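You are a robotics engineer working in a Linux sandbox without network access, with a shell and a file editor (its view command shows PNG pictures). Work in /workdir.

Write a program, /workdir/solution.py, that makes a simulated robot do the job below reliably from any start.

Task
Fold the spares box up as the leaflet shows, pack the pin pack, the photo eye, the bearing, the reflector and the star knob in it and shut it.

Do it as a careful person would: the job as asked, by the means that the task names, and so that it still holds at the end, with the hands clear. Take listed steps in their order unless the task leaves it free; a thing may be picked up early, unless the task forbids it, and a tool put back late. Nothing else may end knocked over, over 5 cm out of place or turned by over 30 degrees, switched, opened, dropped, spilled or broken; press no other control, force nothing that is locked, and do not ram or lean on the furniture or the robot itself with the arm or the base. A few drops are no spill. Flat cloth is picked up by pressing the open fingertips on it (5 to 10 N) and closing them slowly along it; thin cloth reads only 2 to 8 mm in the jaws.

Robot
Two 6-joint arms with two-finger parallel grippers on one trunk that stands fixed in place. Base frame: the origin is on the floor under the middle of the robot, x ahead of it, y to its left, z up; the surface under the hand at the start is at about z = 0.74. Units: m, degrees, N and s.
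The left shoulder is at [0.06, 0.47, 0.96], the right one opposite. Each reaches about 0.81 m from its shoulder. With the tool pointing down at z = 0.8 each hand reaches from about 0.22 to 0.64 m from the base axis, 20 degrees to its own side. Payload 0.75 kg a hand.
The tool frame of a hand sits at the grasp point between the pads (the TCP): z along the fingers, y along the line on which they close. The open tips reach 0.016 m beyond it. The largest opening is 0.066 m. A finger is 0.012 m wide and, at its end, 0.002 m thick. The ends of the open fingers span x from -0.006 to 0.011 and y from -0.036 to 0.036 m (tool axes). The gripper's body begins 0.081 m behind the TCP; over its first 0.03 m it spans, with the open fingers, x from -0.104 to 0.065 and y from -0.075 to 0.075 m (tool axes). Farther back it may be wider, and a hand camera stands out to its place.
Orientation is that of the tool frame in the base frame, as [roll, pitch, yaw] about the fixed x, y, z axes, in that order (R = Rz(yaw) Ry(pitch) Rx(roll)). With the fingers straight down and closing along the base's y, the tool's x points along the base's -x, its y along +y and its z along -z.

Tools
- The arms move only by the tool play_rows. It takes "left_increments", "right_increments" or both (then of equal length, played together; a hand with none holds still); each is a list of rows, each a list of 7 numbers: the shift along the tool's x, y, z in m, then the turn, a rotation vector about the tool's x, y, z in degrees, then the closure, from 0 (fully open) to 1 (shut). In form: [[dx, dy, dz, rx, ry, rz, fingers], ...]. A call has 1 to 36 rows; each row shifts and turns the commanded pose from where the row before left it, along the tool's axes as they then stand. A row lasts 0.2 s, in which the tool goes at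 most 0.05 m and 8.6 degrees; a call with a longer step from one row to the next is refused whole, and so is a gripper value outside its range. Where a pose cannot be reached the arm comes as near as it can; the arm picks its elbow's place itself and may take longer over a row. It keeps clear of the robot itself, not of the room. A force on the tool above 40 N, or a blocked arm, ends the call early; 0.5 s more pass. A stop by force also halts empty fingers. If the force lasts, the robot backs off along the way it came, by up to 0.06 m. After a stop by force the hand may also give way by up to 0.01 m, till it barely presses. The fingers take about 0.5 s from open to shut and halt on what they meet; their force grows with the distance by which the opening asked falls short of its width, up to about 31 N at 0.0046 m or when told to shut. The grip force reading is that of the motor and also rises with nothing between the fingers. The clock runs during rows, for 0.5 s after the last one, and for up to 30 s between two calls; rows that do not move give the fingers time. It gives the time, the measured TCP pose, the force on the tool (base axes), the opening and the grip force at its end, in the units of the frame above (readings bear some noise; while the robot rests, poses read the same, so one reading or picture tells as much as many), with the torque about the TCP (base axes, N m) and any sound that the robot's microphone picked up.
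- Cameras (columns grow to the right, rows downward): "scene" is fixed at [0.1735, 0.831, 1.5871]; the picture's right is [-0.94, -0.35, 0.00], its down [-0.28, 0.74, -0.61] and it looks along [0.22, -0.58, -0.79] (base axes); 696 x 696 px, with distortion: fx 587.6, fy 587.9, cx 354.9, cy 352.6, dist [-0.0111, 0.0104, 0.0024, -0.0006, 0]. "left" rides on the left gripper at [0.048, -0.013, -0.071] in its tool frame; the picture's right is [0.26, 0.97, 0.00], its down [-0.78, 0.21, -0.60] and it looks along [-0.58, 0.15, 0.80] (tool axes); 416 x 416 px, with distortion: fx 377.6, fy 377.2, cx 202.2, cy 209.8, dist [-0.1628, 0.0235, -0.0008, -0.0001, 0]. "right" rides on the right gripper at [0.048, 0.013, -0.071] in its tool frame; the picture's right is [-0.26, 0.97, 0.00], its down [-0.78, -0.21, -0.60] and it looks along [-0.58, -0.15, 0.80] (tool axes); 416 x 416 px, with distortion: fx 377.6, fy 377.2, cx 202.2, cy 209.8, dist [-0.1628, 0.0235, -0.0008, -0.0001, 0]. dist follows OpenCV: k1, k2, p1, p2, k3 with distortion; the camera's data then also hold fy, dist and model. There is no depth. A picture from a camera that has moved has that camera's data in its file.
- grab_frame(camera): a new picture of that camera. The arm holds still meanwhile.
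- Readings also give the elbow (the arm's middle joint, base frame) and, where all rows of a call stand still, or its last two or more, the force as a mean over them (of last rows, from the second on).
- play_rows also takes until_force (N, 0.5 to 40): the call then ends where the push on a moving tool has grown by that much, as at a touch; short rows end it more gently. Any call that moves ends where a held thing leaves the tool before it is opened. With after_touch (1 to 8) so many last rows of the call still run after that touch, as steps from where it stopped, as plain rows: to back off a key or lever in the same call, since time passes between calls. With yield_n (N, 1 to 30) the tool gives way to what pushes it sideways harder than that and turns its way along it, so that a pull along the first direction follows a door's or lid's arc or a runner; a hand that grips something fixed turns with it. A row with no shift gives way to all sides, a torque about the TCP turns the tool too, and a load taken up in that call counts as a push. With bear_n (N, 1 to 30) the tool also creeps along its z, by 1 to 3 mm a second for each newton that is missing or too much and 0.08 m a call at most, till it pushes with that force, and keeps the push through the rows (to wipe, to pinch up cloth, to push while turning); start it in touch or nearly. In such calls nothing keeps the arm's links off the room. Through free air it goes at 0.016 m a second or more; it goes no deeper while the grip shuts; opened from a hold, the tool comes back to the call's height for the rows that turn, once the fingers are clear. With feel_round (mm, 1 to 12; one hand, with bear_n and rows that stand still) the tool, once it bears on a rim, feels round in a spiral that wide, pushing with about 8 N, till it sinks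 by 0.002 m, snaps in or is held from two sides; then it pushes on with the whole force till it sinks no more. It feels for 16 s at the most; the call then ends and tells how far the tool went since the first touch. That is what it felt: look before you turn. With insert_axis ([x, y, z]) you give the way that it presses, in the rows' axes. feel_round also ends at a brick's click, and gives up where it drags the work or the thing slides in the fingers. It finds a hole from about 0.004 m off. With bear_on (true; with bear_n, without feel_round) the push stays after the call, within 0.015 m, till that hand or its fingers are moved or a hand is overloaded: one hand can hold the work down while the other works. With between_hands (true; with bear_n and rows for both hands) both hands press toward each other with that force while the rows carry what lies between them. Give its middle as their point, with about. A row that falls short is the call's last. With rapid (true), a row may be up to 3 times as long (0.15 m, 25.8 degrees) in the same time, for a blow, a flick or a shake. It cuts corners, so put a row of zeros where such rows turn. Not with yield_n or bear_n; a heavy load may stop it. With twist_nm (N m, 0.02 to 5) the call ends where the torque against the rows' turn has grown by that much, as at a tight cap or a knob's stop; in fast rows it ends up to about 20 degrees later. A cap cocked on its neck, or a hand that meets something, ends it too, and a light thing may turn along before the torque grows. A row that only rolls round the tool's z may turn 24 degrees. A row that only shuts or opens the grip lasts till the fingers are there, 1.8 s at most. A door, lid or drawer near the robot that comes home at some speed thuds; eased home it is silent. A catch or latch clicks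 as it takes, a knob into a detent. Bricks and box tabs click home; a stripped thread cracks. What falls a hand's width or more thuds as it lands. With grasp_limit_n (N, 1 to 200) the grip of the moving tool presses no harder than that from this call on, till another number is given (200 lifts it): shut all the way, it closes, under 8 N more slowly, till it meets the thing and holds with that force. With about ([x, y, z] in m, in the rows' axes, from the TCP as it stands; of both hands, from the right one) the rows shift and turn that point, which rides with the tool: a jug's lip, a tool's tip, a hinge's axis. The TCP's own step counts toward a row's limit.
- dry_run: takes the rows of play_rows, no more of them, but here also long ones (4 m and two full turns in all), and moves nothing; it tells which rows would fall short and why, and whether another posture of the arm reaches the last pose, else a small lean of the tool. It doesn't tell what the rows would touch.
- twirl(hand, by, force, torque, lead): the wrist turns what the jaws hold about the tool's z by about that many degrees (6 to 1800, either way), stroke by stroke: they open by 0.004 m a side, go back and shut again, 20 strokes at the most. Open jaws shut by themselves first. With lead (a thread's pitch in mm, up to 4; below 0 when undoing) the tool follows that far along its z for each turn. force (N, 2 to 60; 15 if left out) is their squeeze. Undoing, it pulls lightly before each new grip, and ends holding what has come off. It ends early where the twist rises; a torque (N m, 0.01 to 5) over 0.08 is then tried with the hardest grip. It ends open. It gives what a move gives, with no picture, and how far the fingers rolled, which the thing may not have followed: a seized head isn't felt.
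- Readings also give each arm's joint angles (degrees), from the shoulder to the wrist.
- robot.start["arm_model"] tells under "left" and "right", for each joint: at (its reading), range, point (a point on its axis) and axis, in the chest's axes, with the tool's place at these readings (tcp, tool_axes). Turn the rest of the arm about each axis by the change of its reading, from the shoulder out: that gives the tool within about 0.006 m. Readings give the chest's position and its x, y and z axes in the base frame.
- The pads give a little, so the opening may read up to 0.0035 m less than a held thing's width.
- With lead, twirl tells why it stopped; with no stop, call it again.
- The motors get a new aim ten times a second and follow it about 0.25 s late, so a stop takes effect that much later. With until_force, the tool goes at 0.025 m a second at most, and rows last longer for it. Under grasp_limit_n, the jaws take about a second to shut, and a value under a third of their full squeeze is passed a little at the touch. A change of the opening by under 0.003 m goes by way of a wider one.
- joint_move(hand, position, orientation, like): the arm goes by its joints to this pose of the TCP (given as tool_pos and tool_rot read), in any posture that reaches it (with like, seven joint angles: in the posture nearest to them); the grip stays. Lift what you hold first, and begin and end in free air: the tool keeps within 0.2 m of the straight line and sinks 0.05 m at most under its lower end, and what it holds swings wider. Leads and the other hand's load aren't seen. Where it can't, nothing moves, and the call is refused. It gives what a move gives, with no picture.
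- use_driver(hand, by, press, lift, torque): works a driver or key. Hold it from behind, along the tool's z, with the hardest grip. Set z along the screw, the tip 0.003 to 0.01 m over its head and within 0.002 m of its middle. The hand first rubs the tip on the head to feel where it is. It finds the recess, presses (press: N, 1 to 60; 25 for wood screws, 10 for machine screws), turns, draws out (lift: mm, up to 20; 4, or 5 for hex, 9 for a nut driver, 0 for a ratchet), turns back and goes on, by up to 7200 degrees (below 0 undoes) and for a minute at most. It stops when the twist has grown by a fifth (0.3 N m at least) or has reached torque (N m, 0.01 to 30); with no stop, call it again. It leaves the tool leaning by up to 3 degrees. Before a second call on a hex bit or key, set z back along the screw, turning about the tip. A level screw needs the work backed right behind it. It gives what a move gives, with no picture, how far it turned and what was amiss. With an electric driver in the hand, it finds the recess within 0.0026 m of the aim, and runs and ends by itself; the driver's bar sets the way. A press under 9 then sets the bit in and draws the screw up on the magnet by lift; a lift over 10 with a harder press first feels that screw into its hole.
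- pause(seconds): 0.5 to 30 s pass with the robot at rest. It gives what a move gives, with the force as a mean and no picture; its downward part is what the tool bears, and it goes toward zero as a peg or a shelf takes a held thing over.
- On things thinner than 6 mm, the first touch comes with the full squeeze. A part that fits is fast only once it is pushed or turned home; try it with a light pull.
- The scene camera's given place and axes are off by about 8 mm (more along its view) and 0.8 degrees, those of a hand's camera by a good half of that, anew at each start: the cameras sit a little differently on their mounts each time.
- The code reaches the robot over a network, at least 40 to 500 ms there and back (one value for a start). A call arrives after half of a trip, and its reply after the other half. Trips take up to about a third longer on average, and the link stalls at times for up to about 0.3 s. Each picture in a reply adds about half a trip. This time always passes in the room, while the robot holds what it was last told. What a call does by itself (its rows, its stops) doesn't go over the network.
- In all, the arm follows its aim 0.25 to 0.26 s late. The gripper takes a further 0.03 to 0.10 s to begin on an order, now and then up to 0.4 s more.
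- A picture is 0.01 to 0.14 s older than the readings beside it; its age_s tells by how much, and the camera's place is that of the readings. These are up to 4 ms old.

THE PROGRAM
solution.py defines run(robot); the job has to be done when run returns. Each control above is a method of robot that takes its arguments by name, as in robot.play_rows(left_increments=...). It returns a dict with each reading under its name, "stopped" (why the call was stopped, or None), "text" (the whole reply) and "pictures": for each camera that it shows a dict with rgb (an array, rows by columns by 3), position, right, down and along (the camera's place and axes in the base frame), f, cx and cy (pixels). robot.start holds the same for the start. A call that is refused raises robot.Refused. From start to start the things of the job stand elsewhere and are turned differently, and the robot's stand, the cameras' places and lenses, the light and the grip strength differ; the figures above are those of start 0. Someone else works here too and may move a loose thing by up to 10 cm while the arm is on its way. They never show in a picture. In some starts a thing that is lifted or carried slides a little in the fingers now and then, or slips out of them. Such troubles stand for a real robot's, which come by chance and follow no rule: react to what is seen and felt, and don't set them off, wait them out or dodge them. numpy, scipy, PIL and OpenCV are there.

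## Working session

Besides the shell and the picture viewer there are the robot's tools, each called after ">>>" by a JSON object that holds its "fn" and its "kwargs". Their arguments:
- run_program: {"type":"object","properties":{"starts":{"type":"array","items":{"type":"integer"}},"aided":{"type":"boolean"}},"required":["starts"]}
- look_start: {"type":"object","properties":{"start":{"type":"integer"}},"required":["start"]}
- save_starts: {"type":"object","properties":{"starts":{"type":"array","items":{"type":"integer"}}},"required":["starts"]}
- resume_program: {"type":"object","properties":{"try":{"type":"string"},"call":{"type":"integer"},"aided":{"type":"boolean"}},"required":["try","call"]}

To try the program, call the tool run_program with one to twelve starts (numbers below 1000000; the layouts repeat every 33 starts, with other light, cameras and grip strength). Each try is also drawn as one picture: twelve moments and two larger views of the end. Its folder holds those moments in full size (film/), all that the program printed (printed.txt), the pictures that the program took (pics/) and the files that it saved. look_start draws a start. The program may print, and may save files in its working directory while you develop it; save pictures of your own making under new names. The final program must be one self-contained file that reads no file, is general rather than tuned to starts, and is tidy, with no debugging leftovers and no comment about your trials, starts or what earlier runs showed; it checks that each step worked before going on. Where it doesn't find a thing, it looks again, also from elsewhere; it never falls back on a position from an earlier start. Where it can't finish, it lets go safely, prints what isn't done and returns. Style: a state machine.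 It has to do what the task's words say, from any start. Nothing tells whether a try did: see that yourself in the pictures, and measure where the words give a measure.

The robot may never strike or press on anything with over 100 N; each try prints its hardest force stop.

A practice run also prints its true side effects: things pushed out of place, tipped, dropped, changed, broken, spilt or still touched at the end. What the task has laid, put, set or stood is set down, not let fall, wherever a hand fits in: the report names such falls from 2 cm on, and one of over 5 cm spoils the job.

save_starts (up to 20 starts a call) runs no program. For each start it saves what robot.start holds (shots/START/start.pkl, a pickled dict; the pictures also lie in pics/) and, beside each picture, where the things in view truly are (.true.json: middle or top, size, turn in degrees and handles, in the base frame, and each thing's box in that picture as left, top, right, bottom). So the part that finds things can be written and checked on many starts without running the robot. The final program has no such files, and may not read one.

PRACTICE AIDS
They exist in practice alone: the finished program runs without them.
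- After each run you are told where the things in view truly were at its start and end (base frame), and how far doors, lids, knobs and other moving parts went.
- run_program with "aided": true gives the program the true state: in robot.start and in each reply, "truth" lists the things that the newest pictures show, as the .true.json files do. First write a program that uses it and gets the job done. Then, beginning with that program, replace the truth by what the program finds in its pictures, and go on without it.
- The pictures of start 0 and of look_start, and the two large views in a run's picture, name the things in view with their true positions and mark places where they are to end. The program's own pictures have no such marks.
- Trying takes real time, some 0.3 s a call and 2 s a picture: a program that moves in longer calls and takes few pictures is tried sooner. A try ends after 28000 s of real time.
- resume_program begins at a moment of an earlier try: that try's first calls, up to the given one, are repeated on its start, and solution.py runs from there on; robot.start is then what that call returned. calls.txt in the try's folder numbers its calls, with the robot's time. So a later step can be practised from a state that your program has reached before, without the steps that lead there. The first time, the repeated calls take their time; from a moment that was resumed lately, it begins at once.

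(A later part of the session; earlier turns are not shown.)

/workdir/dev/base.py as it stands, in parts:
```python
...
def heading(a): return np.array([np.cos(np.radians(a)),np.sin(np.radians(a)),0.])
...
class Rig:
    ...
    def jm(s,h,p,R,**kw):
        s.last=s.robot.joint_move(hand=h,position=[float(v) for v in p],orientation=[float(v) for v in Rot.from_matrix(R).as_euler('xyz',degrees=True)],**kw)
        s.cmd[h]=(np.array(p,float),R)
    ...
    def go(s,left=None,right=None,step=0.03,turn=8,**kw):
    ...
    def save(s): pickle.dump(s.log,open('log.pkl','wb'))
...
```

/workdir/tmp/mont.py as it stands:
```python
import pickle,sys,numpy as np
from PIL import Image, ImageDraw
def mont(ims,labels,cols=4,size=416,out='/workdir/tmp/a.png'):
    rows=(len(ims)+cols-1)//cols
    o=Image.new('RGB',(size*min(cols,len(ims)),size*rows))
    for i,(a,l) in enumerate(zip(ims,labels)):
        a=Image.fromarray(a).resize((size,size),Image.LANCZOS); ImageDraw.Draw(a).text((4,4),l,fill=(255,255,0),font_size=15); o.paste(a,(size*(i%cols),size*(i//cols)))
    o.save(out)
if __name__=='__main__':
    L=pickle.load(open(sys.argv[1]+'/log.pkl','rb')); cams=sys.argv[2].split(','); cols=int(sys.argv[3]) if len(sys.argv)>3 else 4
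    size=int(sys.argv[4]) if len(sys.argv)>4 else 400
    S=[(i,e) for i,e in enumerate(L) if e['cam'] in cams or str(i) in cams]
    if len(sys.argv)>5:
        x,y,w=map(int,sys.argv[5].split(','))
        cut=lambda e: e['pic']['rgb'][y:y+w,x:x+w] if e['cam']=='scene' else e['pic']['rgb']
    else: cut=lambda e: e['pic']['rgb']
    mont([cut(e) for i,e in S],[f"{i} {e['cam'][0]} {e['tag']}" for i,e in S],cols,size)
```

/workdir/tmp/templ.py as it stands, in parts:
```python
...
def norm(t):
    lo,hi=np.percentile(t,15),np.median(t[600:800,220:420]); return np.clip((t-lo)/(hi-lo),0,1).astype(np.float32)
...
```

View /workdir/tmp/a.png

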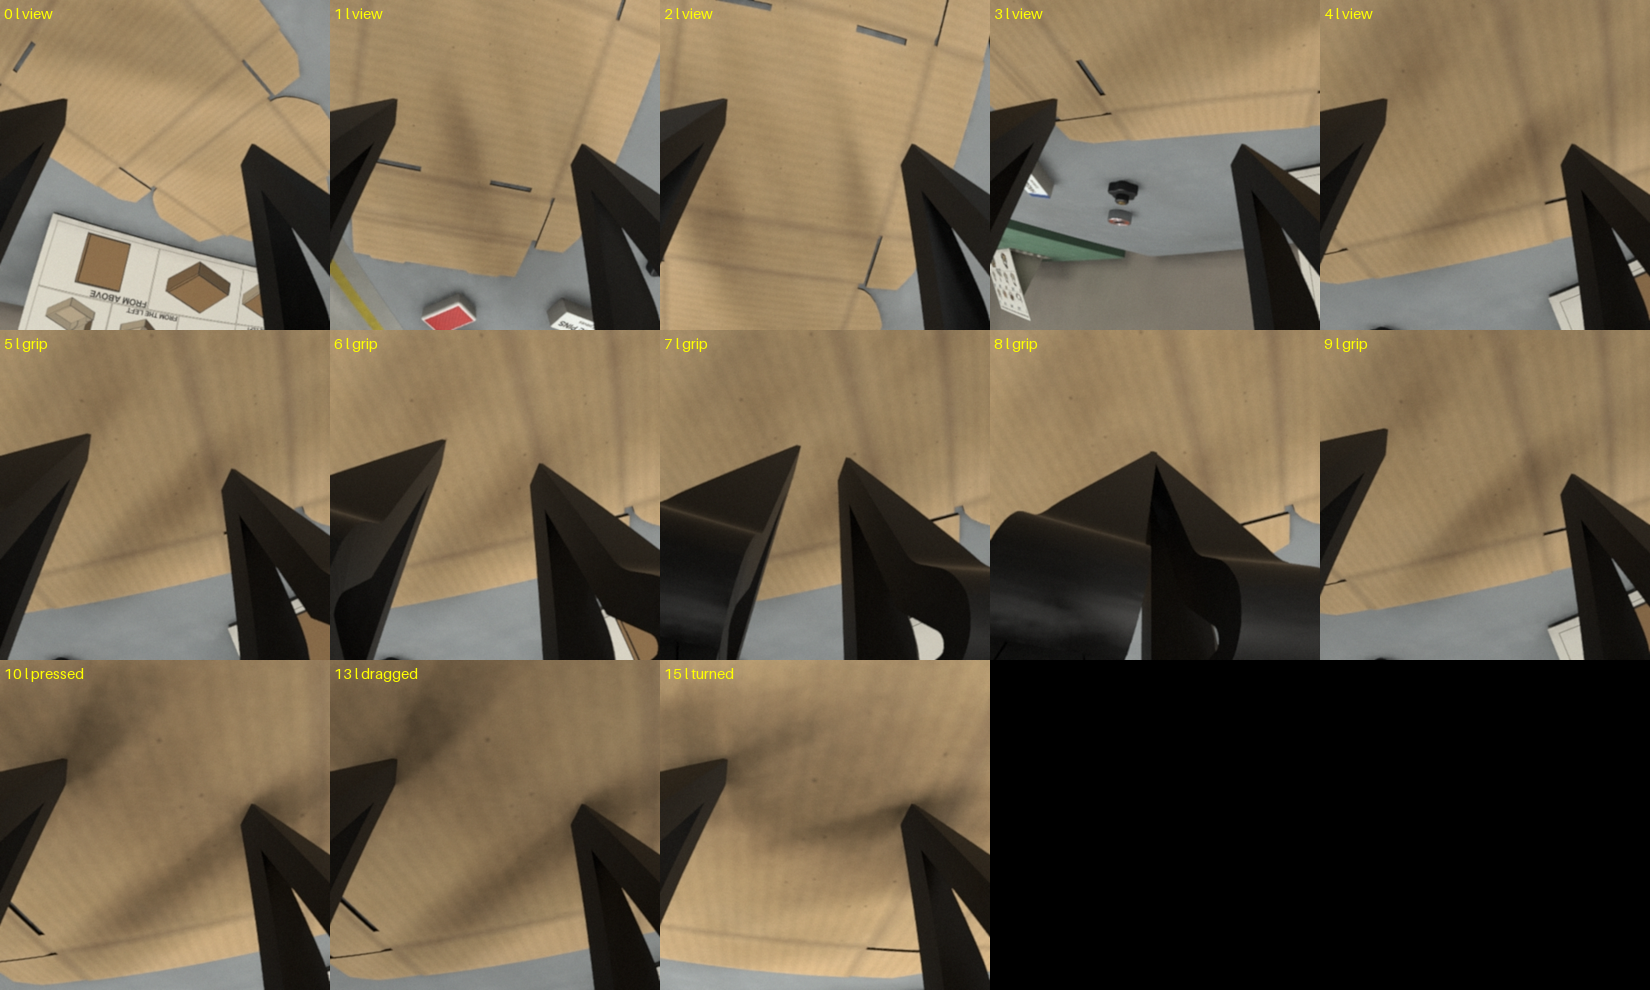

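```bash
cd /workdir; cat > dev/kin.py <<'E'
L1,L2,L3,BEND=0.3059,0.300,0.1997,11.31
SIDE={'left':-1,'right':1}
SH={'left':np.array([0.06,0.47,0.96]),'right':np.array([0.06,-0.47,0.96])}
def ry(a):
    c,s=np.cos(np.radians(a)),np.sin(np.radians(a)); return np.array([[c,0,s],[0,1,0],[-s,0,c]])
def rz(a):
    c,s=np.cos(np.radians(a)),np.sin(np.radians(a)); return np.array([[c,-s,0],[s,c,0],[0,0,1]])
def fk(h,q):
    s=SIDE[h]; A=rz(s*q[0]); F=A@ry(q[1]+q[2]); R=F@rz(s*q[3])@ry(q[4])@rz(s*q[5])
    return SH[h]+L1*(A@ry(q[1]+BEND))[:,2]+L2*F[:,2]+L3*R[:,2],R
def ik(h,p,R):
    s=SIDE[h]; w=p-L3*R[:,2]-SH[h]; az=np.degrees(np.arctan2(w[1],w[0])); d=np.linalg.norm(w)
    if d>L1+L2-1e-4: return None
    up=np.degrees(np.arccos(w[2]/d)); a=up-np.degrees(np.arccos((L1*L1+d*d-L2*L2)/(2*L1*d))); b=up+np.degrees(np.arccos((L2*L2+d*d-L1*L1)/(2*L2*d)))
    M=(rz(az)@ry(b)).T@R
    return np.array([s*az,a-BEND,b-a+BEND,s*np.degrees(np.arctan2(M[1,2],M[0,2])),np.degrees(np.arccos(np.clip(M[2,2],-1,1))),s*np.degrees(np.arctan2(M[2,1],-M[2,0]))])
def joints(r,h): return np.delete(np.array(r[h+'_joint angles']),2)
E
cat > dev/e2.py <<'E'
def main(g):
    rng=np.random.default_rng(1)
    q={'left':np.array([45,35,75,0,70,0.]),'right':np.array([35,35,75,0,70,0.])}
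    for h in q: g.jm(h,*fk(h,q[h]))
    for i in range(70):
        tr={}
        for h in q:
            while True:
                d=rng.normal(0,1,6)*np.array([5,8,8,12,12,15])*(1 if i%3 else 0.3)
                n=q[h]+d; p,R=fk(h,n)
                if 0.83<p[2]<1.0 and 0.25<p[0]<0.48 and -SIDE[h]*p[1]>0.12 and R[2,2]<-0.75 and n[1]<62 and n[2]>30 and abs(n[3])<60 and 25<n[4]<110 and abs(n[5])<100: break
            k=6; tr[h]=[fk(h,q[h]+d*j/k) for j in range(1,k+1)]; q[h]=n
        g.go(**tr,step=0.05,turn=8.5)
        e=dict(tag='id',cam=None,q={h:q[h].copy() for h in q},last={k:v for k,v in g.last.items() if k not in('pictures','text','truth')})
        if i%5==0:
            g.go(left=[(None,)]*3,right=[(None,)]*3); e['later']={k:v for k,v in g.last.items() if k not in('pictures','text','truth')}
        g.log.append(e)
E
./mk base.py kin.py e2.py; python3 - <<'E'
exec(open('/workdir/solution.py').read())
st=pickle.load(open('/workdir/shots/1/start.pkl','rb'))
for h in SIDE:
    p,R=fk(h,joints(st,h)); print(p,st[h+'_tool_pos'],Rot.from_matrix(R).as_euler('xyz',degrees=True),st[h+'_tool_rot'],ik(h,p,R))
E
```

```text
[0.4376 0.348  1.0579] [0.4376, 0.3483, 1.0579] [179.6351  -1.1432 179.8036] [179.7, -1.1, 179.9] [17.9  8.  80.3  0.  92.9 17.7]
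[ 0.2882 -0.0021  1.0608] [0.288, -0.0023, 1.0611] [-178.8365   -0.58   -179.5059] [-178.8, -0.6, -179.5] [ 64.   45.9  17.4  -0.  118.   63.5]
```

>>> {"fn": "run_program", "kwargs": {"starts": [23,24,19]}}

```text
start 23: the program ran to its end; ended at 145 s after 86 calls; force stops 0; side effects: none; picture: runs/007_start23/film.png
truly, at the start (base frame, m): spares box middle [0.423, 0.061, 0.741], turned -30.0 degrees; pin pack middle [0.469, -0.227, 0.751], turned 130.0 degrees; spares box inside top [0.424, 0.062, 0.743], turned -30.0 degrees; photo eye middle [0.317, -0.235, 0.75], turned 49.0 degrees; bearing middle [0.641, -0.274, 0.748], turned -65.0 degrees; reflector middle [0.327, -0.158, 0.748], turned -165.0 degrees; star knob middle [0.569, -0.169, 0.752], turned 61.0 degrees; spares box left side middle [0.328, 0.114, 0.741], turned to 0.0 degrees (shut 90.0, open 0.0); spares box left front ear middle [0.277, 0.024, 0.741], turned to -0.0 degrees (shut 90.0, open 0.0); spares box front wall middle [0.373, -0.028, 0.741], turned to -0.0 degrees (shut 90.0, open 0.0); spares box wall top middle [0.36, -0.051, 0.741], turned to -0.0 degrees (shut 90.0, open 0.0); spares box left back ear middle [0.378, 0.202, 0.741], turned to 0.0 degrees (shut 90.0, open 0.0); spares box inner wall middle [0.347, -0.073, 0.741], turned to 0.0 degrees (shut 90.0, open 0.0); spares box back wall middle [0.473, 0.149, 0.741], turned to -0.0 degrees (shut 90.0, open 0.0); spares box right side middle [0.518, 0.007, 0.741], turned to 0.0 degrees (shut 90.0, open 0.0); spares box right front ear middle [0.466, -0.084, 0.741], turned to -0.0 degrees (shut 90.0, open 0.0)
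truly, at the end (base frame, m): spares box middle [0.423, 0.061, 0.741], turned -30.0 degrees; pin pack middle [0.469, -0.227, 0.751], turned 130.0 degrees; spares box inside top [0.424, 0.062, 0.743], turned -30.0 degrees; photo eye middle [0.317, -0.235, 0.75], turned 49.0 degrees; bearing middle [0.641, -0.274, 0.748], turned -65.0 degrees; reflector middle [0.327, -0.158, 0.748], turned -165.0 degrees; star knob middle [0.569, -0.169, 0.752], turned 61.0 degrees; spares box left lid wing middle [0.436, 0.284, 0.741], turned to 0.0 degrees (shut 90.0, open 0.0); spares box lid flap middle [0.566, 0.313, 0.741], turned to 0.0 degrees (shut 90.0, open 0.0); spares box lid middle [0.52, 0.233, 0.741], turned to 0.0 degrees (shut 90.0, open 0.0); spares box left back ear middle [0.378, 0.202, 0.741], turned to 0.0 degrees (shut 90.0, open 0.0); spares box right front ear middle [0.466, -0.084, 0.741], turned to -0.0 degrees (shut 90.0, open 0.0); spares box back wall middle [0.473, 0.149, 0.741], turned to -0.0 degrees (shut 90.0, open 0.0); spares box inner wall middle [0.347, -0.073, 0.741], turned to 0.0 degrees (shut 90.0, open 0.0); spares box right lid wing middle [0.608, 0.187, 0.741], turned to 0.0 degrees (shut 90.0, open 0.0); spares box wall top middle [0.36, -0.051, 0.741], turned to -0.0 degrees (shut 90.0, open 0.0)
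truly, parts that move: spares box left side turns from 90 (shut) to 0 (open) degrees: 0 at the start, 0 to 0 on the way, 0 at the end; spares box left front ear turns from 90 (shut) to 0 (open) degrees: -0 at the start, -0 to -0 on the way, -0 at the end; spares box front wall turns from 90 (shut) to 0 (open) degrees: -0 at the start, -0 to -0 on the way, -0 at the end; spares box wall top turns from 90 (shut) to 0 (open) degrees: -0 at the start, -0 to -0 on the way, -0 at the end; spares box left back ear turns from 90 (shut) to 0 (open) degrees: 0 at the start, 0 to 0 on the way, 0 at the end; spares box inner wall turns from 90 (shut) to 0 (open) degrees: 0 at the start, 0 to 0 on the way, 0 at the end; spares box back wall turns from 90 (shut) to 0 (open) degrees: -0 at the start, -0 to -0 on the way, -0 at the end; spares box right side turns from 90 (shut) to 0 (open) degrees: 0 at the start, 0 to 0 on the way, 0 at the end

start 24: the program ran to its end; ended at 144 s after 86 calls; force stops 0; side effects: none; picture: runs/007_start24/film.png
truly, at the start (base frame, m): spares box middle [0.425, 0.226, 0.741], turned 3.0 degrees; pin pack middle [0.324, -0.062, 0.751], turned 164.0 degrees; spares box inside top [0.425, 0.228, 0.743], turned 3.0 degrees; photo eye middle [0.321, -0.162, 0.75], turned -130.0 degrees; bearing middle [0.546, -0.243, 0.748], turned 52.0 degrees; reflector middle [0.521, 0.012, 0.748], turned 169.0 degrees; star knob middle [0.459, -0.023, 0.752], turned 1.0 degrees; spares box left side middle [0.316, 0.221, 0.741], turned to 0.0 degrees (shut 90.0, open 0.0); spares box left front ear middle [0.32, 0.117, 0.741], turned to -0.0 degrees (shut 90.0, open 0.0); spares box front wall middle [0.429, 0.124, 0.741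], turned to -0.0 degrees (shut 90.0, open 0.0); spares box wall top middle [0.43, 0.099, 0.741], turned to -0.0 degrees (shut 90.0, open 0.0); spares box left back ear middle [0.311, 0.322, 0.741], turned to 0.0 degrees (shut 90.0, open 0.0); spares box back wall middle [0.42, 0.328, 0.741], turned to -0.0 degrees (shut 90.0, open 0.0); spares box inner wall middle [0.432, 0.073, 0.741], turned to 0.0 degrees (shut 90.0, open 0.0); spares box right side middle [0.534, 0.231, 0.741], turned to 0.0 degrees (shut 90.0, open 0.0); spares box right front ear middle [0.538, 0.127, 0.741], turned to -0.0 degrees (shut 90.0, open 0.0)
truly, at the end (base frame, m): spares box middle [0.425, 0.226, 0.741], turned 3.0 degrees; pin pack middle [0.324, -0.062, 0.751], turned 164.0 degrees; spares box inside top [0.425, 0.228, 0.743], turned 3.0 degrees; photo eye middle [0.321, -0.162, 0.75], turned -130.0 degrees; bearing middle [0.546, -0.243, 0.748], turned 52.0 degrees; reflector middle [0.521, 0.012, 0.748], turned 169.0 degrees; star knob middle [0.459, -0.023, 0.752], turned 1.0 degrees; spares box lid middle [0.416, 0.424, 0.741], turned to 0.0 degrees (shut 90.0, open 0.0); spares box lid flap middle [0.412, 0.516, 0.741], turned to 0.0 degrees (shut 90.0, open 0.0); spares box right lid wing middle [0.515, 0.431, 0.741], turned to 0.0 degrees (shut 90.0, open 0.0); spares box left lid wing middle [0.317, 0.423, 0.741], turned to 0.0 degrees (shut 90.0, open 0.0); spares box back wall middle [0.42, 0.328, 0.741], turned to -0.0 degrees (shut 90.0, open 0.0); spares box right back ear middle [0.529, 0.332, 0.741], turned to 0.0 degrees (shut 90.0, open 0.0); spares box left back ear middle [0.311, 0.322, 0.741], turned to 0.0 degrees (shut 90.0, open 0.0); spares box right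 side middle [0.534, 0.231, 0.741], turned to 0.0 degrees (shut 90.0, open 0.0); spares box left side middle [0.316, 0.221, 0.741], turned to 0.0 degrees (shut 90.0, open 0.0)
truly, parts that move: spares box left side turns from 90 (shut) to 0 (open) degrees: 0 at the start, 0 to 0 on the way, 0 at the end; spares box left front ear turns from 90 (shut) to 0 (open) degrees: -0 at the start, -0 to -0 on the way, -0 at the end; spares box front wall turns from 90 (shut) to 0 (open) degrees: -0 at the start, -0 to -0 on the way, -0 at the end; spares box wall top turns from 90 (shut) to 0 (open) degrees: -0 at the start, -0 to -0 on the way, -0 at the end; spares box left back ear turns from 90 (shut) to 0 (open) degrees: 0 at the start, 0 to 0 on the way, 0 at the end; spares box back wall turns from 90 (shut) to 0 (open) degrees: -0 at the start, -0 to -0 on the way, -0 at the end; spares box inner wall turns from 90 (shut) to 0 (open) degrees: 0 at the start, 0 to 0 on the way, 0 at the end; spares box right side turns from 90 (shut) to 0 (open) degrees: 0 at the start, 0 to 0 on the way, 0 at the end

start 19: the program ran to its end; ended at 145 s after 86 calls; force stops 0; side effects: none; picture: runs/007_start19/film.png
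truly, at the start (base frame, m): spares box middle [0.475, 0.309, 0.741], turned 49.0 degrees; pin pack middle [0.308, -0.049, 0.751], turned 70.0 degrees; spares box inside top [0.474, 0.31, 0.743], turned 49.0 degrees; photo eye middle [0.418, -0.16, 0.75], turned 166.0 degrees; bearing middle [0.4, 0.001, 0.748], turned 81.0 degrees; reflector middle [0.498, -0.082, 0.748], turned 93.0 degrees; star knob middle [0.578, -0.026, 0.752], turned 65.0 degrees; spares box left side middle [0.404, 0.226, 0.741], turned to 0.0 degrees (shut 90.0, open 0.0); spares box left back ear middle [0.328, 0.292, 0.741], turned to 0.0 degrees (shut 90.0, open 0.0); spares box left front ear middle [0.484, 0.159, 0.741], turned to -0.0 degrees (shut 90.0, open 0.0); spares box left lid wing middle [0.258, 0.364, 0.741], turned to 0.0 degrees (shut 90.0, open 0.0); spares box back wall middle [0.398, 0.375, 0.741], turned to -0.0 degrees (shut 90.0, open 0.0); spares box front wall middle [0.553, 0.243, 0.741], turned to -0.0 degrees (shut 90.0, open 0.0); spares box lid middle [0.324, 0.438, 0.741], turned to -0.0 degrees (shut 90.0, open 0.0); spares box wall top middle [0.572, 0.226, 0.741], turned to -0.0 degrees (shut 90.0, open 0.0); spares box inner wall middle [0.592, 0.21, 0.741], turned to 0.0 degrees (shut 90.0, open 0.0)
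truly, at the end (base frame, m): spares box middle [0.475, 0.309, 0.741], turned 49.0 degrees; pin pack middle [0.308, -0.049, 0.751], turned 70.0 degrees; spares box inside top [0.474, 0.31, 0.743], turned 49.0 degrees; photo eye middle [0.418, -0.16, 0.75], turned 166.0 degrees; bearing middle [0.4, 0.001, 0.748], turned 81.0 degrees; reflector middle [0.498, -0.082, 0.748], turned 93.0 degrees; star knob middle [0.578, -0.026, 0.752], turned 65.0 degrees; spares box right back ear middle [0.469, 0.458, 0.741], turned to 0.0 degrees (shut 90.0, open 0.0); spares box right lid wing middle [0.387, 0.515, 0.741], turned to 0.0 degrees (shut 90.0, open 0.0); spares box back wall middle [0.398, 0.375, 0.741], turned to -0.0 degrees (shut 90.0, open 0.0); spares box lid middle [0.324, 0.438, 0.741], turned to -0.0 degrees (shut 90.0, open 0.0); spares box right side middle [0.546, 0.392, 0.741], turned to 0.0 degrees (shut 90.0, open 0.0); spares box lid flap middle [0.254, 0.498, 0.741], turned to 0.0 degrees (shut 90.0, open 0.0); spares box left lid wing middle [0.258, 0.364, 0.741], turned to 0.0 degrees (shut 90.0, open 0.0); spares box left back ear middle [0.328, 0.292, 0.741], turned to 0.0 degrees (shut 90.0, open 0.0); spares box left side middle [0.404, 0.226, 0.741], turned to 0.0 degrees (shut 90.0, open 0.0)
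truly, parts that move: spares box left side turns from 90 (shut) to 0 (open) degrees: 0 at the start, 0 to 0 on the way, 0 at the end; spares box left back ear turns from 90 (shut) to 0 (open) degrees: 0 at the start, 0 to 0 on the way, 0 at the end; spares box left front ear turns from 90 (shut) to 0 (open) degrees: -0 at the start, -0 to -0 on the way, -0 at the end; spares box left lid wing turns from 90 (shut) to 0 (open) degrees: 0 at the start, 0 to 0 on the way, 0 at the end; spares box back wall turns from 90 (shut) to 0 (open) degrees: -0 at the start, -0 to -0 on the way, -0 at the end; spares box front wall turns from 90 (shut) to 0 (open) degrees: -0 at the start, -0 to -0 on the way, -0 at the end; spares box lid turns from 90 (shut) to 0 (open) degrees: -0 at the start, -0 to -0 on the way, -0 at the end; spares box wall top turns from 90 (shut) to 0 (open) degrees: -0 at the start, -0 to -0 on the way, -0 at the end
```

```bash
cd /workdir; cat > tmp/id.py <<'E'
exec(open('dev/base.py').read()); exec(open('dev/kin.py').read())
from PIL import Image, ImageDraw
im=Image.new('RGB',(1500,750),'white'); d=ImageDraw.Draw(im)
for k,s in enumerate((23,24,19)):
    L=pickle.load(open(f'runs/007_start{s}/log.pkl','rb'))
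    for hi,h in enumerate(SIDE):
        Q=np.array([e['q'][h] for e in L]); M=np.array([joints(e['last'],h) for e in L]); D=np.diff(Q,axis=0); E=(Q-M)[1:]; Q=Q[1:]
        out=[]
        for j in range(6):
            ok=abs(D[:,j])>3
            A=np.c_[np.ones(len(D)),np.sign(D[:,j])][ok]; c=np.linalg.lstsq(A,E[ok,j],rcond=None)[0]
            out.append(f'{c[0]:5.2f}+-{c[1]:4.2f}({np.std(E[ok,j]-A@c):.2f})')
            for x,y in zip(D[:,j],E[:,j]): 
                X,Y=125+250*j+np.clip(x,-20,20)*6,125+250*k-y*40; d.ellipse([X-2,Y-2,X+2,Y+2],fill=('red','blue')[hi])
            d.line([250*j,125+250*k,250*j+245,125+250*k],fill='gray'); d.line([250*j+125,250*k,250*j+125,250*k+245],fill='gray')
        print(s,h[0],*out)
        print('    later',np.abs([joints(e['later'],h)-joints(e['last'],h) for e in L if 'later' in e]).mean(0))
im.save('tmp/a.png')
E
python3 tmp/id.py
```

```text
23 l  0.04+-0.31(0.11) -0.98+-0.65(0.31) -0.28+-0.44(0.18)  0.12+-0.21(0.20)  0.08+-0.18(0.19)  0.00+-0.33(0.22)
    later [0.0429 0.0286 0.0786 0.0786 0.0929 0.1071]
23 r  0.07+-0.23(0.10) -1.30+-0.75(0.17) -0.39+-0.48(0.29)  0.06+-0.25(0.17)  0.09+-0.16(0.19)  0.08+-0.39(0.15)
    later [0.     0.0286 0.0643 0.0571 0.0571 0.0214]
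24 l  0.01+-0.34(0.09) -1.06+-0.61(0.30) -0.29+-0.52(0.19)  0.18+-0.26(0.16)  0.09+-0.15(0.18)  0.02+-0.30(0.20)
    later [0.0214 0.0357 0.1071 0.0786 0.1143 0.05  ]
24 r  0.05+-0.27(0.10) -1.26+-0.78(0.19) -0.43+-0.48(0.33)  0.09+-0.24(0.15)  0.10+-0.17(0.21)  0.04+-0.38(0.13)
    later [0.0071 0.0286 0.1    0.1143 0.0643 0.0857]
19 l  0.01+-0.34(0.18) -0.98+-0.58(0.29) -0.35+-0.51(0.22)  0.17+-0.27(0.20)  0.10+-0.17(0.20) -0.04+-0.35(0.31)
    later [0.0286 0.05   0.1    0.0643 0.1071 0.0357]
19 r  0.06+-0.16(0.13) -1.30+-0.82(0.26) -0.43+-0.47(0.41)  0.14+-0.23(0.15)  0.08+-0.27(0.21)  0.12+-0.43(0.14)
    later [0.     0.0286 0.0714 0.0643 0.0286 0.0214]
```

View /workdir/tmp/a.png

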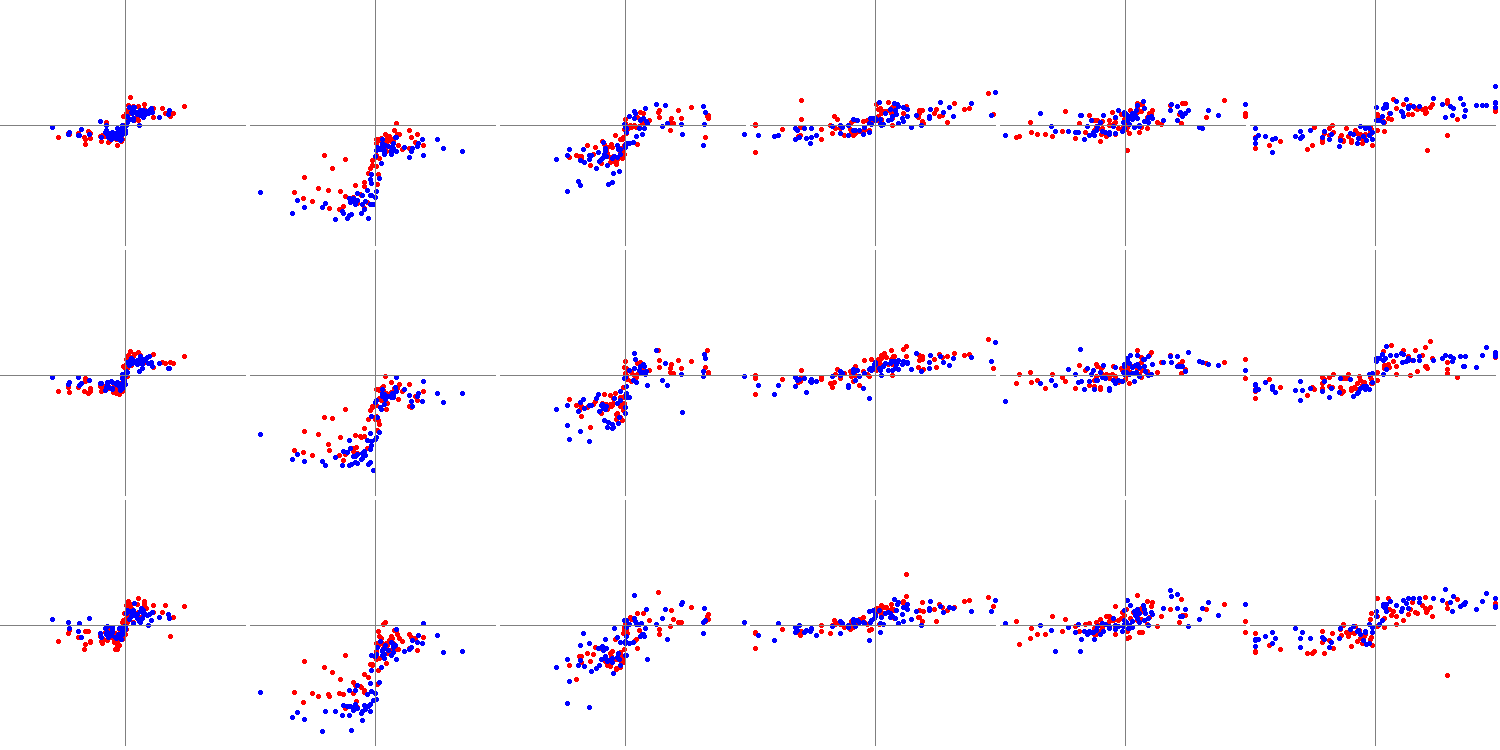

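```bash
cd /workdir; cat > tmp/id2.py <<'E'
exec(open('dev/base.py').read()); exec(open('dev/kin.py').read())
def loads(h,q):
    p,R=fk(h,q); u=heading(SIDE[h]*q[0]); f=np.sin(np.radians(q[1]+q[2])); t=R[:,2]@u
    return np.sin(np.radians(q[1]+BEND)),f,t
rows=[]
for s in (23,24,19):
    L=pickle.load(open(f'runs/007_start{s}/log.pkl','rb'))
    for hi,h in enumerate(SIDE):
        for a,b in zip(L,L[1:]):
            q=b['q'][h]; rows.append((s,hi,q,q-a['q'][h],q-joints(b.get('later',b['last']),h),loads(h,q)))
for j in (0,1,2,3,4,5):
  for hs in ((0,),(1,),(0,1)):
    for sg in (1,-1):
        R_=[r for r in rows if sg*r[3][j]>2 and r[1] in hs]
        A=np.array([[1,r[5][0],r[5][1],r[5][2],abs(r[3][j])/10] for r in R_]); y=np.array([r[4][j] for r in R_])
        if j==2: A[:,1]=0
        if j not in(1,2): A[:,1:4]=0
        c=np.linalg.lstsq(A,y,rcond=None)[0]
        if j in(1,2) or len(hs)==2: print(j,hs,sg,len(y),np.round(c,2),round(np.std(y-A@c),2),round(np.std(y),2))
E
python3 tmp/id2.py
```

```text
0 (0, 1) 1 99 [ 0.32  0.    0.    0.   -0.04] 0.14 0.14
0 (0, 1) -1 114 [-0.29  0.    0.    0.    0.08] 0.13 0.14
1 (0,) 1 63 [-0.29 -0.47 -0.02 -0.07  0.21] 0.14 0.18
1 (0,) -1 63 [-0.47 -1.24 -0.65 -0.15 -0.12] 0.14 0.36
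1 (1,) 1 60 [-1.17 -0.14  0.65 -0.5  -0.11] 0.17 0.18
1 (1,) -1 69 [-0.79 -1.07 -0.5   0.18  0.01] 0.19 0.23
1 (0, 1) 1 123 [-0.38 -0.42  0.13 -0.1   0.01] 0.16 0.19
1 (0, 1) -1 132 [-0.39 -1.25 -0.79 -0.02 -0.04] 0.18 0.37
2 (0,) 1 63 [ 1.44 -0.   -1.57 -0.45 -0.08] 0.21 0.24
2 (0,) -1 57 [-0.88  0.    0.14 -0.21 -0.1 ] 0.17 0.19
2 (1,) 1 60 [ 3.17  0.   -3.07  0.52 -0.01] 0.32 0.33
2 (1,) -1 78 [ 3.72  0.   -4.62  0.11 -0.22] 0.32 0.35
2 (0, 1) 1 123 [ 1.28  0.   -1.41 -0.28 -0.01] 0.28 0.29
2 (0, 1) -1 135 [ 0.58  0.   -1.45 -0.22 -0.2 ] 0.29 0.3
3 (0, 1) 1 171 [0.29 0.   0.   0.   0.05] 0.18 0.18
3 (0, 1) -1 147 [ 0.02  0.    0.    0.   -0.13] 0.15 0.17
4 (0, 1) 1 150 [ 0.26  0.    0.    0.   -0.01] 0.21 0.21
4 (0, 1) -1 156 [-0.04  0.    0.    0.   -0.05] 0.2 0.2
5 (0, 1) 1 159 [0.32 0.   0.   0.   0.08] 0.23 0.24
5 (0, 1) -1 162 [-0.23  0.    0.    0.   -0.07] 0.17 0.17
```

```bash
cd /workdir; cat > dev/base.py <<'E'
import numpy as np, cv2, pickle
from scipy.spatial.transform import Rotation as Rot
np.set_printoptions(precision=1,suppress=True,linewidth=200)
TABLE=0.74
def rotv(v): return Rot.from_rotvec(np.asarray(v,float),degrees=True).as_matrix()
def logr(R): return Rot.from_matrix(R).as_rotvec(degrees=True)
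def unit(v): v=np.asarray(v,float); return v/np.linalg.norm(v)
def heading(a): return np.array([np.cos(np.radians(a)),np.sin(np.radians(a)),0.])
DOWN=np.diag([-1.,1,-1])
def tool_rot(yaw,lean=0,towards=0):
    """tool down, turned by yaw; the tip then swings by lean degrees towards the given heading"""
    return rotv(-lean*heading(towards+90))@rz(yaw)@DOWN
TIP=np.array([0,0,0.016])
def lag(q,sg):
    s1,f=np.sin(np.radians(q[1]+BEND)),np.sin(np.radians(q[1]+q[2]))
    hi=np.array([0.3,-0.3-0.3*s1,0.05,0.25,0.2,0.3]); lo=np.array([-0.28,-0.39-1.25*s1-0.79*f,-0.85,-0.05,-0.05,-0.25])
    return (hi+lo)/2+sg*(hi-lo)/2
class Rig:
    """poses are those of the fingertip point (TIP)"""
    def __init__(s,robot):
        s.robot=robot; s.last=robot.start; s.log=[]
        s.cmd={};s.want={};s.sg={};s.trim={};s.grip={}
        for h in SIDE:
            q=joints(s.last,h); s.sg[h]=np.zeros(6); s.trim[h]=np.zeros(6); s.cmd[h]=fk(h,q+lag(q,0)); s.want[h]=s.pose(h)
            s.grip[h]=float(np.clip(1-s.last[h+'_opening']/0.066,0,1))
    def pose(s,h):
        R=Rot.from_euler('xyz',s.last[h+'_tool_rot'],degrees=True).as_matrix(); return np.array(s.last[h+'_tool_pos'])+R@TIP,R
    def force(s,h): return np.array(s.last.get(h+'_mean force') or s.last[h+'_contact_force'])
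    def q(s,h,p,R):
        q=ik(h,p-R@TIP,R)
        if q is None: raise ValueError(f'out of reach {h} {p*1000}')
        return q
    def jm(s,h,p,R):
        q=s.q(h,p,R); c=fk(h,q+lag(q,0))
        s.last=s.robot.joint_move(hand=h,position=[float(v) for v in c[0]],orientation=[float(v) for v in Rot.from_matrix(c[1]).as_euler('xyz',degrees=True)],like=[float(v) for v in np.insert(q,2,0)])
        s.cmd[h]=c; s.want[h]=(np.array(p),R); s.sg[h][:]=0; s.trim[h][:]=0
    def rows(s,h,pts,step,turn):
        p,R=s.want[h]; g=s.grip[h]; out=[]
        for w in pts:
            p1=p if w[0] is None else np.array(w[0],float); R1=R if len(w)<2 or w[1] is None else w[1]; g1=g if len(w)<3 or w[2] is None else w[2]
            v=logr(R.T@R1); n=int(max(1,np.ceil(np.linalg.norm(p1-p)/step-1e-6),np.ceil(np.linalg.norm(v)/turn-1e-6)))
            for i in range(1,n+1): out.append((p+(p1-p)*i/n,R@rotv(v*i/n),g+(g1-g)*i/n))
            p,R,g=p1,R1,g1
        return out
    def go(s,left=None,right=None,step=0.02,turn=5.5,**kw):
        tr={h:s.rows(h,w,step,turn) for h,w in (('left',left),('right',right)) if w is not None}
        n=max(len(t) for t in tr.values())
        for t in tr.values(): t+=[t[-1]]*(n-len(t))
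        for k in range(0,n,36):
            a={}
            for h,t in tr.items():
                p,R=s.cmd[h]; rows=[]; q0=s.q(h,*s.want[h])
                for pw,Rw,g in t[k:k+36]:
                    q=s.q(h,pw,Rw); s.sg[h]=np.clip(s.sg[h]+(q-q0)/0.08,-1,1); q0=q
                    p1,R1=fk(h,q+lag(q,s.sg[h])+s.trim[h])
                    rows.append([float(x) for x in (*(R.T@(p1-p)),*logr(R.T@R1),np.clip(g,0,1))]); p,R=p1,R1
                a[h+'_increments']=rows; s.cmd[h]=(p,R); s.grip[h]=g; s.want[h]=(pw,Rw)
            s.last=s.robot.play_rows(**a,**kw)
            if s.last['stopped']:
                print('STOP',s.last['stopped']); break
        return s.last
    def say(s,tag,hs=('left','right')):
        for h in hs:
            p,R=s.pose(h)
            print(f"{tag} t={s.last['time']} {h[0]} p={p*1000} err={(p-s.want[h][0])*1000} rerr={logr(R@s.want[h][1].T)} F={s.force(h)} o={s.last[h+'_opening']} q={joints(s.last,h).round().astype(int)}")
        for l in s.last['text'].split('\n'):
            if any(w in l.lower() for w in('sound','heard','click','thud')): print('   ',l)
    def grab(s,cam,tag=''):
        r=s.robot.grab_frame(camera=cam); p=r['pictures'][cam]
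        s.truth={t['name']:t for t in r.get('truth',[])}
        s.log.append(dict(tag=tag,cam=cam,pic=p,last={k:v for k,v in s.last.items() if k not in('pictures','text','truth')},truth=s.truth))
        return p
    def tell(s,tag='',cam='scene'):
        s.grab(cam,tag); b=s.truth.get('spares box',{})
        print('  ',tag,'BOX',b.get('centre'),b.get('yaw'),b.get('tilt'),{n[11:]:t['now'] for n,t in s.truth.items() if abs(t.get('now',0))>0.5})
    def frame(s):
        T=getattr(s,'truth',None) or {t['name']:t for t in s.robot.start['truth']}
        b=T['spares box']; c=np.array(b['centre']); yaw=b['yaw']
        return (lambda x,y,z: np.r_[c[:2],TABLE]+rz(yaw)@np.array([x,y,z])/1000),yaw
    def save(s): pickle.dump(s.log,open('log.pkl','wb'))
def run(robot):
    g=Rig(robot)
    try: main(g)
    finally: g.save()
E
cat > dev/e3.py <<'E'
def main(g):
    B,yaw=g.frame()
    Rr=tool_rot(55,20,55)
    g.jm('right',B(30,-40,100),Rr); g.go(right=[(B(30,-40,30),None,1)]); g.say('above',['right'])
    g.go(right=[(B(30,-40,-8),)],step=0.01); g.say('hold',['right'])
    Rl=tool_rot(yaw-90,25,yaw)
    g.jm('left',B(-150,0,100),Rl); g.go(left=[(B(-145,0,20),None,1)]); g.say('above',['left']); g.grab('left','above')
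    g.go(left=[(B(-145,0,-3),)],step=0.005); g.say('down',['left']); z0=g.pose('left')[0][2]*1000-740
    g.go(left=[(B(-135,0,z0-1),)],step=0.004); g.say('in',['left']);g.grab('left','in')
    g.go(left=[(B(-126,0,z0-1),)],step=0.004); g.say('in',['left']);g.tell('in','left')
    for a in (5,12,25,45,70,90):
        r=38; g.go(left=[(B(-88.5-r*np.cos(np.radians(a)),0,z0+r*np.sin(np.radians(a))),)],step=0.005); g.say(f'a{a}',['left']); g.tell(f'a{a}','left')
    g.tell('90')
    g.go(left=[(B(-140,0,45),)]); g.tell('released')
    for a in (110,130):
        g.go(left=[(B(-130,0,15),),(B(-88.5-r*np.cos(np.radians(60)),0,r*np.sin(np.radians(60))),),(B(-88.5,0,r),),(B(-88.5-r*np.cos(np.radians(a)),0,r*np.sin(np.radians(a))),)],step=0.01); g.say(f'a{a}',['left']); g.tell(f'a{a}')
        g.go(left=[(B(-88.5,0,r),),(B(-140,0,45),)]); g.tell('released')
    g.robot.pause(seconds=20); g.tell('later')
E
./mk base.py kin.py e3.py
```

```text
(no output)
```

>>> {"fn": "run_program", "kwargs": {"starts": [23], "aided": true}}

```text
start 23: the program ran to its end; ended at 50 s after 36 calls; force stops 0; side effects: spares is still touched; picture: runs/008_start23/film.png
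truly, at the start (base frame, m): spares box middle [0.423, 0.061, 0.741], turned -30.0 degrees; pin pack middle [0.469, -0.227, 0.751], turned 130.0 degrees; spares box inside top [0.424, 0.062, 0.743], turned -30.0 degrees; photo eye middle [0.317, -0.235, 0.75], turned 49.0 degrees; bearing middle [0.641, -0.274, 0.748], turned -65.0 degrees; reflector middle [0.327, -0.158, 0.748], turned -165.0 degrees; star knob middle [0.569, -0.169, 0.752], turned 61.0 degrees; spares box left side middle [0.328, 0.114, 0.741], turned to 0.0 degrees (shut 90.0, open 0.0); spares box left front ear middle [0.277, 0.024, 0.741], turned to -0.0 degrees (shut 90.0, open 0.0); spares box front wall middle [0.373, -0.028, 0.741], turned to -0.0 degrees (shut 90.0, open 0.0); spares box wall top middle [0.36, -0.051, 0.741], turned to -0.0 degrees (shut 90.0, open 0.0); spares box left back ear middle [0.378, 0.202, 0.741], turned to 0.0 degrees (shut 90.0, open 0.0); spares box inner wall middle [0.347, -0.073, 0.741], turned to 0.0 degrees (shut 90.0, open 0.0); spares box back wall middle [0.473, 0.149, 0.741], turned to -0.0 degrees (shut 90.0, open 0.0); spares box right side middle [0.518, 0.007, 0.741], turned to 0.0 degrees (shut 90.0, open 0.0); spares box right front ear middle [0.466, -0.084, 0.741], turned to -0.0 degrees (shut 90.0, open 0.0)
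truly, at the end (base frame, m): spares box middle [0.431, 0.071, 0.741], turned -29.0 degrees; pin pack middle [0.469, -0.227, 0.751], turned 130.0 degrees; spares box inside top [0.431, 0.073, 0.743], turned -29.0 degrees; photo eye middle [0.317, -0.235, 0.75], turned 49.0 degrees; bearing middle [0.641, -0.274, 0.748], turned -65.0 degrees; reflector middle [0.327, -0.158, 0.748], turned -165.0 degrees; star knob middle [0.569, -0.169, 0.752], turned 61.0 degrees; spares box front wall middle [0.381, -0.018, 0.742], turned to 0.0 degrees (shut 90.0, open 0.0); spares box left side middle [0.335, 0.124, 0.742], turned to 0.2 degrees (shut 90.0, open 0.0); spares box wall top middle [0.368, -0.04, 0.742], turned to -0.0 degrees (shut 90.0, open 0.0); spares box right side middle [0.526, 0.018, 0.742], turned to 0.1 degrees (shut 90.0, open 0.0); spares box right front ear middle [0.475, -0.073, 0.742], turned to 0.0 degrees (shut 90.0, open 0.0); spares box left front ear middle [0.285, 0.033, 0.742], turned to 0.0 degrees (shut 90.0, open 0.0); spares box inner wall middle [0.356, -0.062, 0.742], turned to -0.0 degrees (shut 90.0, open 0.0); spares box left back ear middle [0.385, 0.213, 0.742], turned to 0.2 degrees (shut 90.0, open 0.0); spares box back wall middle [0.48, 0.16, 0.741], turned to 0.0 degrees (shut 90.0, open 0.0)
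truly, parts that move: spares box left side turns from 90 (shut) to 0 (open) degrees: 0 at the start, 0 to 0.2 on the way, 0.2 at the end; spares box left front ear turns from 90 (shut) to 0 (open) degrees: -0 at the start, -0 to -0 on the way, 0 at the end; spares box front wall turns from 90 (shut) to 0 (open) degrees: -0 at the start, -0 to -0 on the way, 0 at the end; spares box wall top turns from 90 (shut) to 0 (open) degrees: -0 at the start, -0 to -0 on the way, -0 at the end; spares box left back ear turns from 90 (shut) to 0 (open) degrees: 0 at the start, 0 to 0.2 on the way, 0.2 at the end; spares box inner wall turns from 90 (shut) to 0 (open) degrees: 0 at the start, 0 to 0 on the way, -0 at the end; spares box back wall turns from 90 (shut) to 0 (open) degrees: -0 at the start, -0 to -0 on the way, 0 at the end; spares box right side turns from 90 (shut) to 0 (open) degrees: 0 at the start, 0 to 0.1 on the way, 0.1 at the end
above t=2.9 r p=[427.8   9.2 769.4] err=[-1.2 -2.1 -0.6] rerr=[-0.1  0.3 -0. ] F=[1.2 2.3 2.6] o=0.0 q=[52 49 68  2 43 -4]
hold t=4.3 r p=[434.1  17.  749.3] err=[ 5.1  5.6 17.3] rerr=[ 1.2 -0.9  0.1] F=[ -7.5 -10.4  17. ] o=0.0 q=[52 52 67  2 39 -4]
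above t=7.8 l p=[297.7 133.5 760.5] err=[0.3 0.  0.5] rerr=[-0.1  0.2  0.3] F=[-3.   4.2  4.6] o=0.0 q=[ 61  24 125 -52  16 -10]
down t=9.4 l p=[299.9 131.8 740.3] err=[ 2.5 -1.7  3.3] rerr=[-0.3 -0.2  0.4] F=[-4.7  5.5  8.2] o=0.0 q=[ 61  27 124 -64  14   2]
in t=10.6 l p=[306.7 127.7 741.2] err=[ 0.6 -0.8  1.9] rerr=[-0.  -0.1  0.2] F=[-2.8  4.5  3.5] o=0.0 q=[ 61  28 123 -59  15  -3]
in t=11.9 l p=[312.1 123.7 739.8] err=[-1.8 -0.3  0.4] rerr=[0.2 0.1 0.1] F=[-7.7  6.8  5.2] o=0.0 q=[ 60  29 121 -56  15  -8]
   in BOX [0.43, 0.07, 0.741] -29.0 0 {}
a5 t=12.9 l p=[312.5 123.7 742.7] err=[-1.1 -0.5 -0.9] rerr=[ 0.  -0.1 -0.1] F=[ 2.8 -4.6 -5.7] o=0.0 q=[ 60  28 121 -56  15  -8]
   a5 BOX [0.43, 0.07, 0.741] -29.0 0 {}
a12 t=13.8 l p=[313.4 125.  747. ] err=[-0.7  1.2 -1.3] rerr=[0.3 0.1 0. ] F=[ 0.  -1.5 -3.5] o=0.0 q=[ 60  28 121 -52  16 -11]
   a12 BOX [0.43, 0.07, 0.741] -29.0 0 {}
a25 t=14.8 l p=[316.6 122.4 756.3] err=[ 0.  -0.1 -0.1] rerr=[0.  0.1 0.3] F=[-0.5  0.2 -5.7] o=0.0 q=[ 60  26 120 -47  17 -16]
   a25 BOX [0.43, 0.07, 0.741] -29.0 0 {}
a45 t=16.1 l p=[322.8 118.4 767.6] err=[-0.3 -0.3  0.4] rerr=[0.1 0.2 0.4] F=[-1.2 -0.2 -5.3] o=0.0 q=[ 59  25 119 -41  18 -23]
   a45 BOX [0.43, 0.07, 0.741] -29.0 0 {}
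a70 t=17.6 l p=[335.2 111.8 776.7] err=[0.1 0.1 0.7] rerr=[-0.  -0.1  0.1] F=[-2.1  2.4 -1. ] o=0.0 q=[ 58  25 116 -36  20 -30]
   a70 BOX [0.43, 0.07, 0.741] -29.0 0 {}
a90 t=18.8 l p=[346.2 105.5 779.1] err=[-0.2  0.2  0.8] rerr=[-0.3 -0.1  0.3] F=[-4.2  4.8  2.1] o=0.0 q=[ 57  26 114 -33  21 -34]
   a90 BOX [0.43, 0.07, 0.741] -29.0 0 {}
   90 BOX [0.43, 0.07, 0.741] -29.0 0 {}
   released BOX [0.43, 0.07, 0.741] -29.0 0 {}
a110 t=23.1 l p=[357.2  98.9 775.8] err=[-0.5  0.2  0.1] rerr=[ 0. -0. -0.] F=[-4.6  5.9  2.8] o=0.0 q=[ 56  28 111 -31  21 -37]
   a110 BOX [0.43, 0.07, 0.741] -29.0 0 {}
   released BOX [0.43, 0.07, 0.741] -29.0 0 {}
a130 t=27.7 l p=[365.6  92.1 769.5] err=[-1.9 -0.9  0.4] rerr=[-0.3 -0.2  0.1] F=[-4.1  5.1  2.5] o=0.0 q=[ 56  30 108 -31  21 -37]
   a130 BOX [0.43, 0.071, 0.741] -29.0 0 {}
   released BOX [0.43, 0.071, 0.741] -29.0 0 {}
   later BOX [0.431, 0.071, 0.741] -29.0 0 {}
```

```bash
cd /workdir; cat >> dev/kin.py <<'E'
def jac(h,q):
    p,R=fk(h,q); J=np.zeros((6,6))
    for j in range(6):
        p1,R1=fk(h,q+np.eye(6)[j]*0.01); J[:3,j]=(p1-p)/np.radians(0.01); J[3:,j]=logr(R1@R.T)/0.01
    return J
E
cat > tmp/id3.py <<'E'
exec(open('dev/base.py').read()); exec(open('dev/kin.py').read())
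np.set_printoptions(precision=3)
T=[];E=[];S=[]
for s in (23,24,19):
    L=pickle.load(open(f'runs/007_start{s}/log.pkl','rb'))
    for hi,h in enumerate(SIDE):
        for b in L:
            r=b['last']; q=joints(r,h); T.append(jac(h,q).T@np.r_[r[h+'_contact_force'],r[h+'_wrist_torque']]); E.append(b['q'][h]-q); S.append([np.sin(np.radians(q[1]+BEND)),np.sin(np.radians(q[1]+q[2])),1])
T,E,S=map(np.array,(T,E,S))
for j in range(6):
    A=np.c_[T[:,j],S if j in(1,2) else S[:,2]]; c=np.linalg.lstsq(A,E[:,j],rcond=None)[0]
    A2=np.c_[E[:,j],S if j in(1,2) else S[:,2]]; c2=np.linalg.lstsq(A2,T[:,j],rcond=None)[0]
    print(j,'deg/Nm',c,np.std(E[:,j]-A@c).round(2),' inverse',round(1/c2[0],2),'tau sd',T[:,j].std().round(2))
E
python3 tmp/id3.py; python3 tmp/mont.py runs/008_start23 0,1,2,4,6,9 3 500
```

```text
0 deg/Nm [-0.183  0.01 ] 0.29  inverse -1.64 tau sd 0.56
1 deg/Nm [-0.218 -0.573 -0.82   0.049] 0.64  inverse -2.36 tau sd 0.96
2 deg/Nm [-0.163  0.137 -2.04   1.44 ] 0.33  inverse -0.3 tau sd 2.24
3 deg/Nm [-0.363  0.128] 0.26  inverse -3.9 tau sd 0.23
4 deg/Nm [-0.007  0.079] 0.25  inverse -3.63 tau sd 1.61
5 deg/Nm [-3.224  0.054] 0.23  inverse -4.76 tau sd 0.1
```

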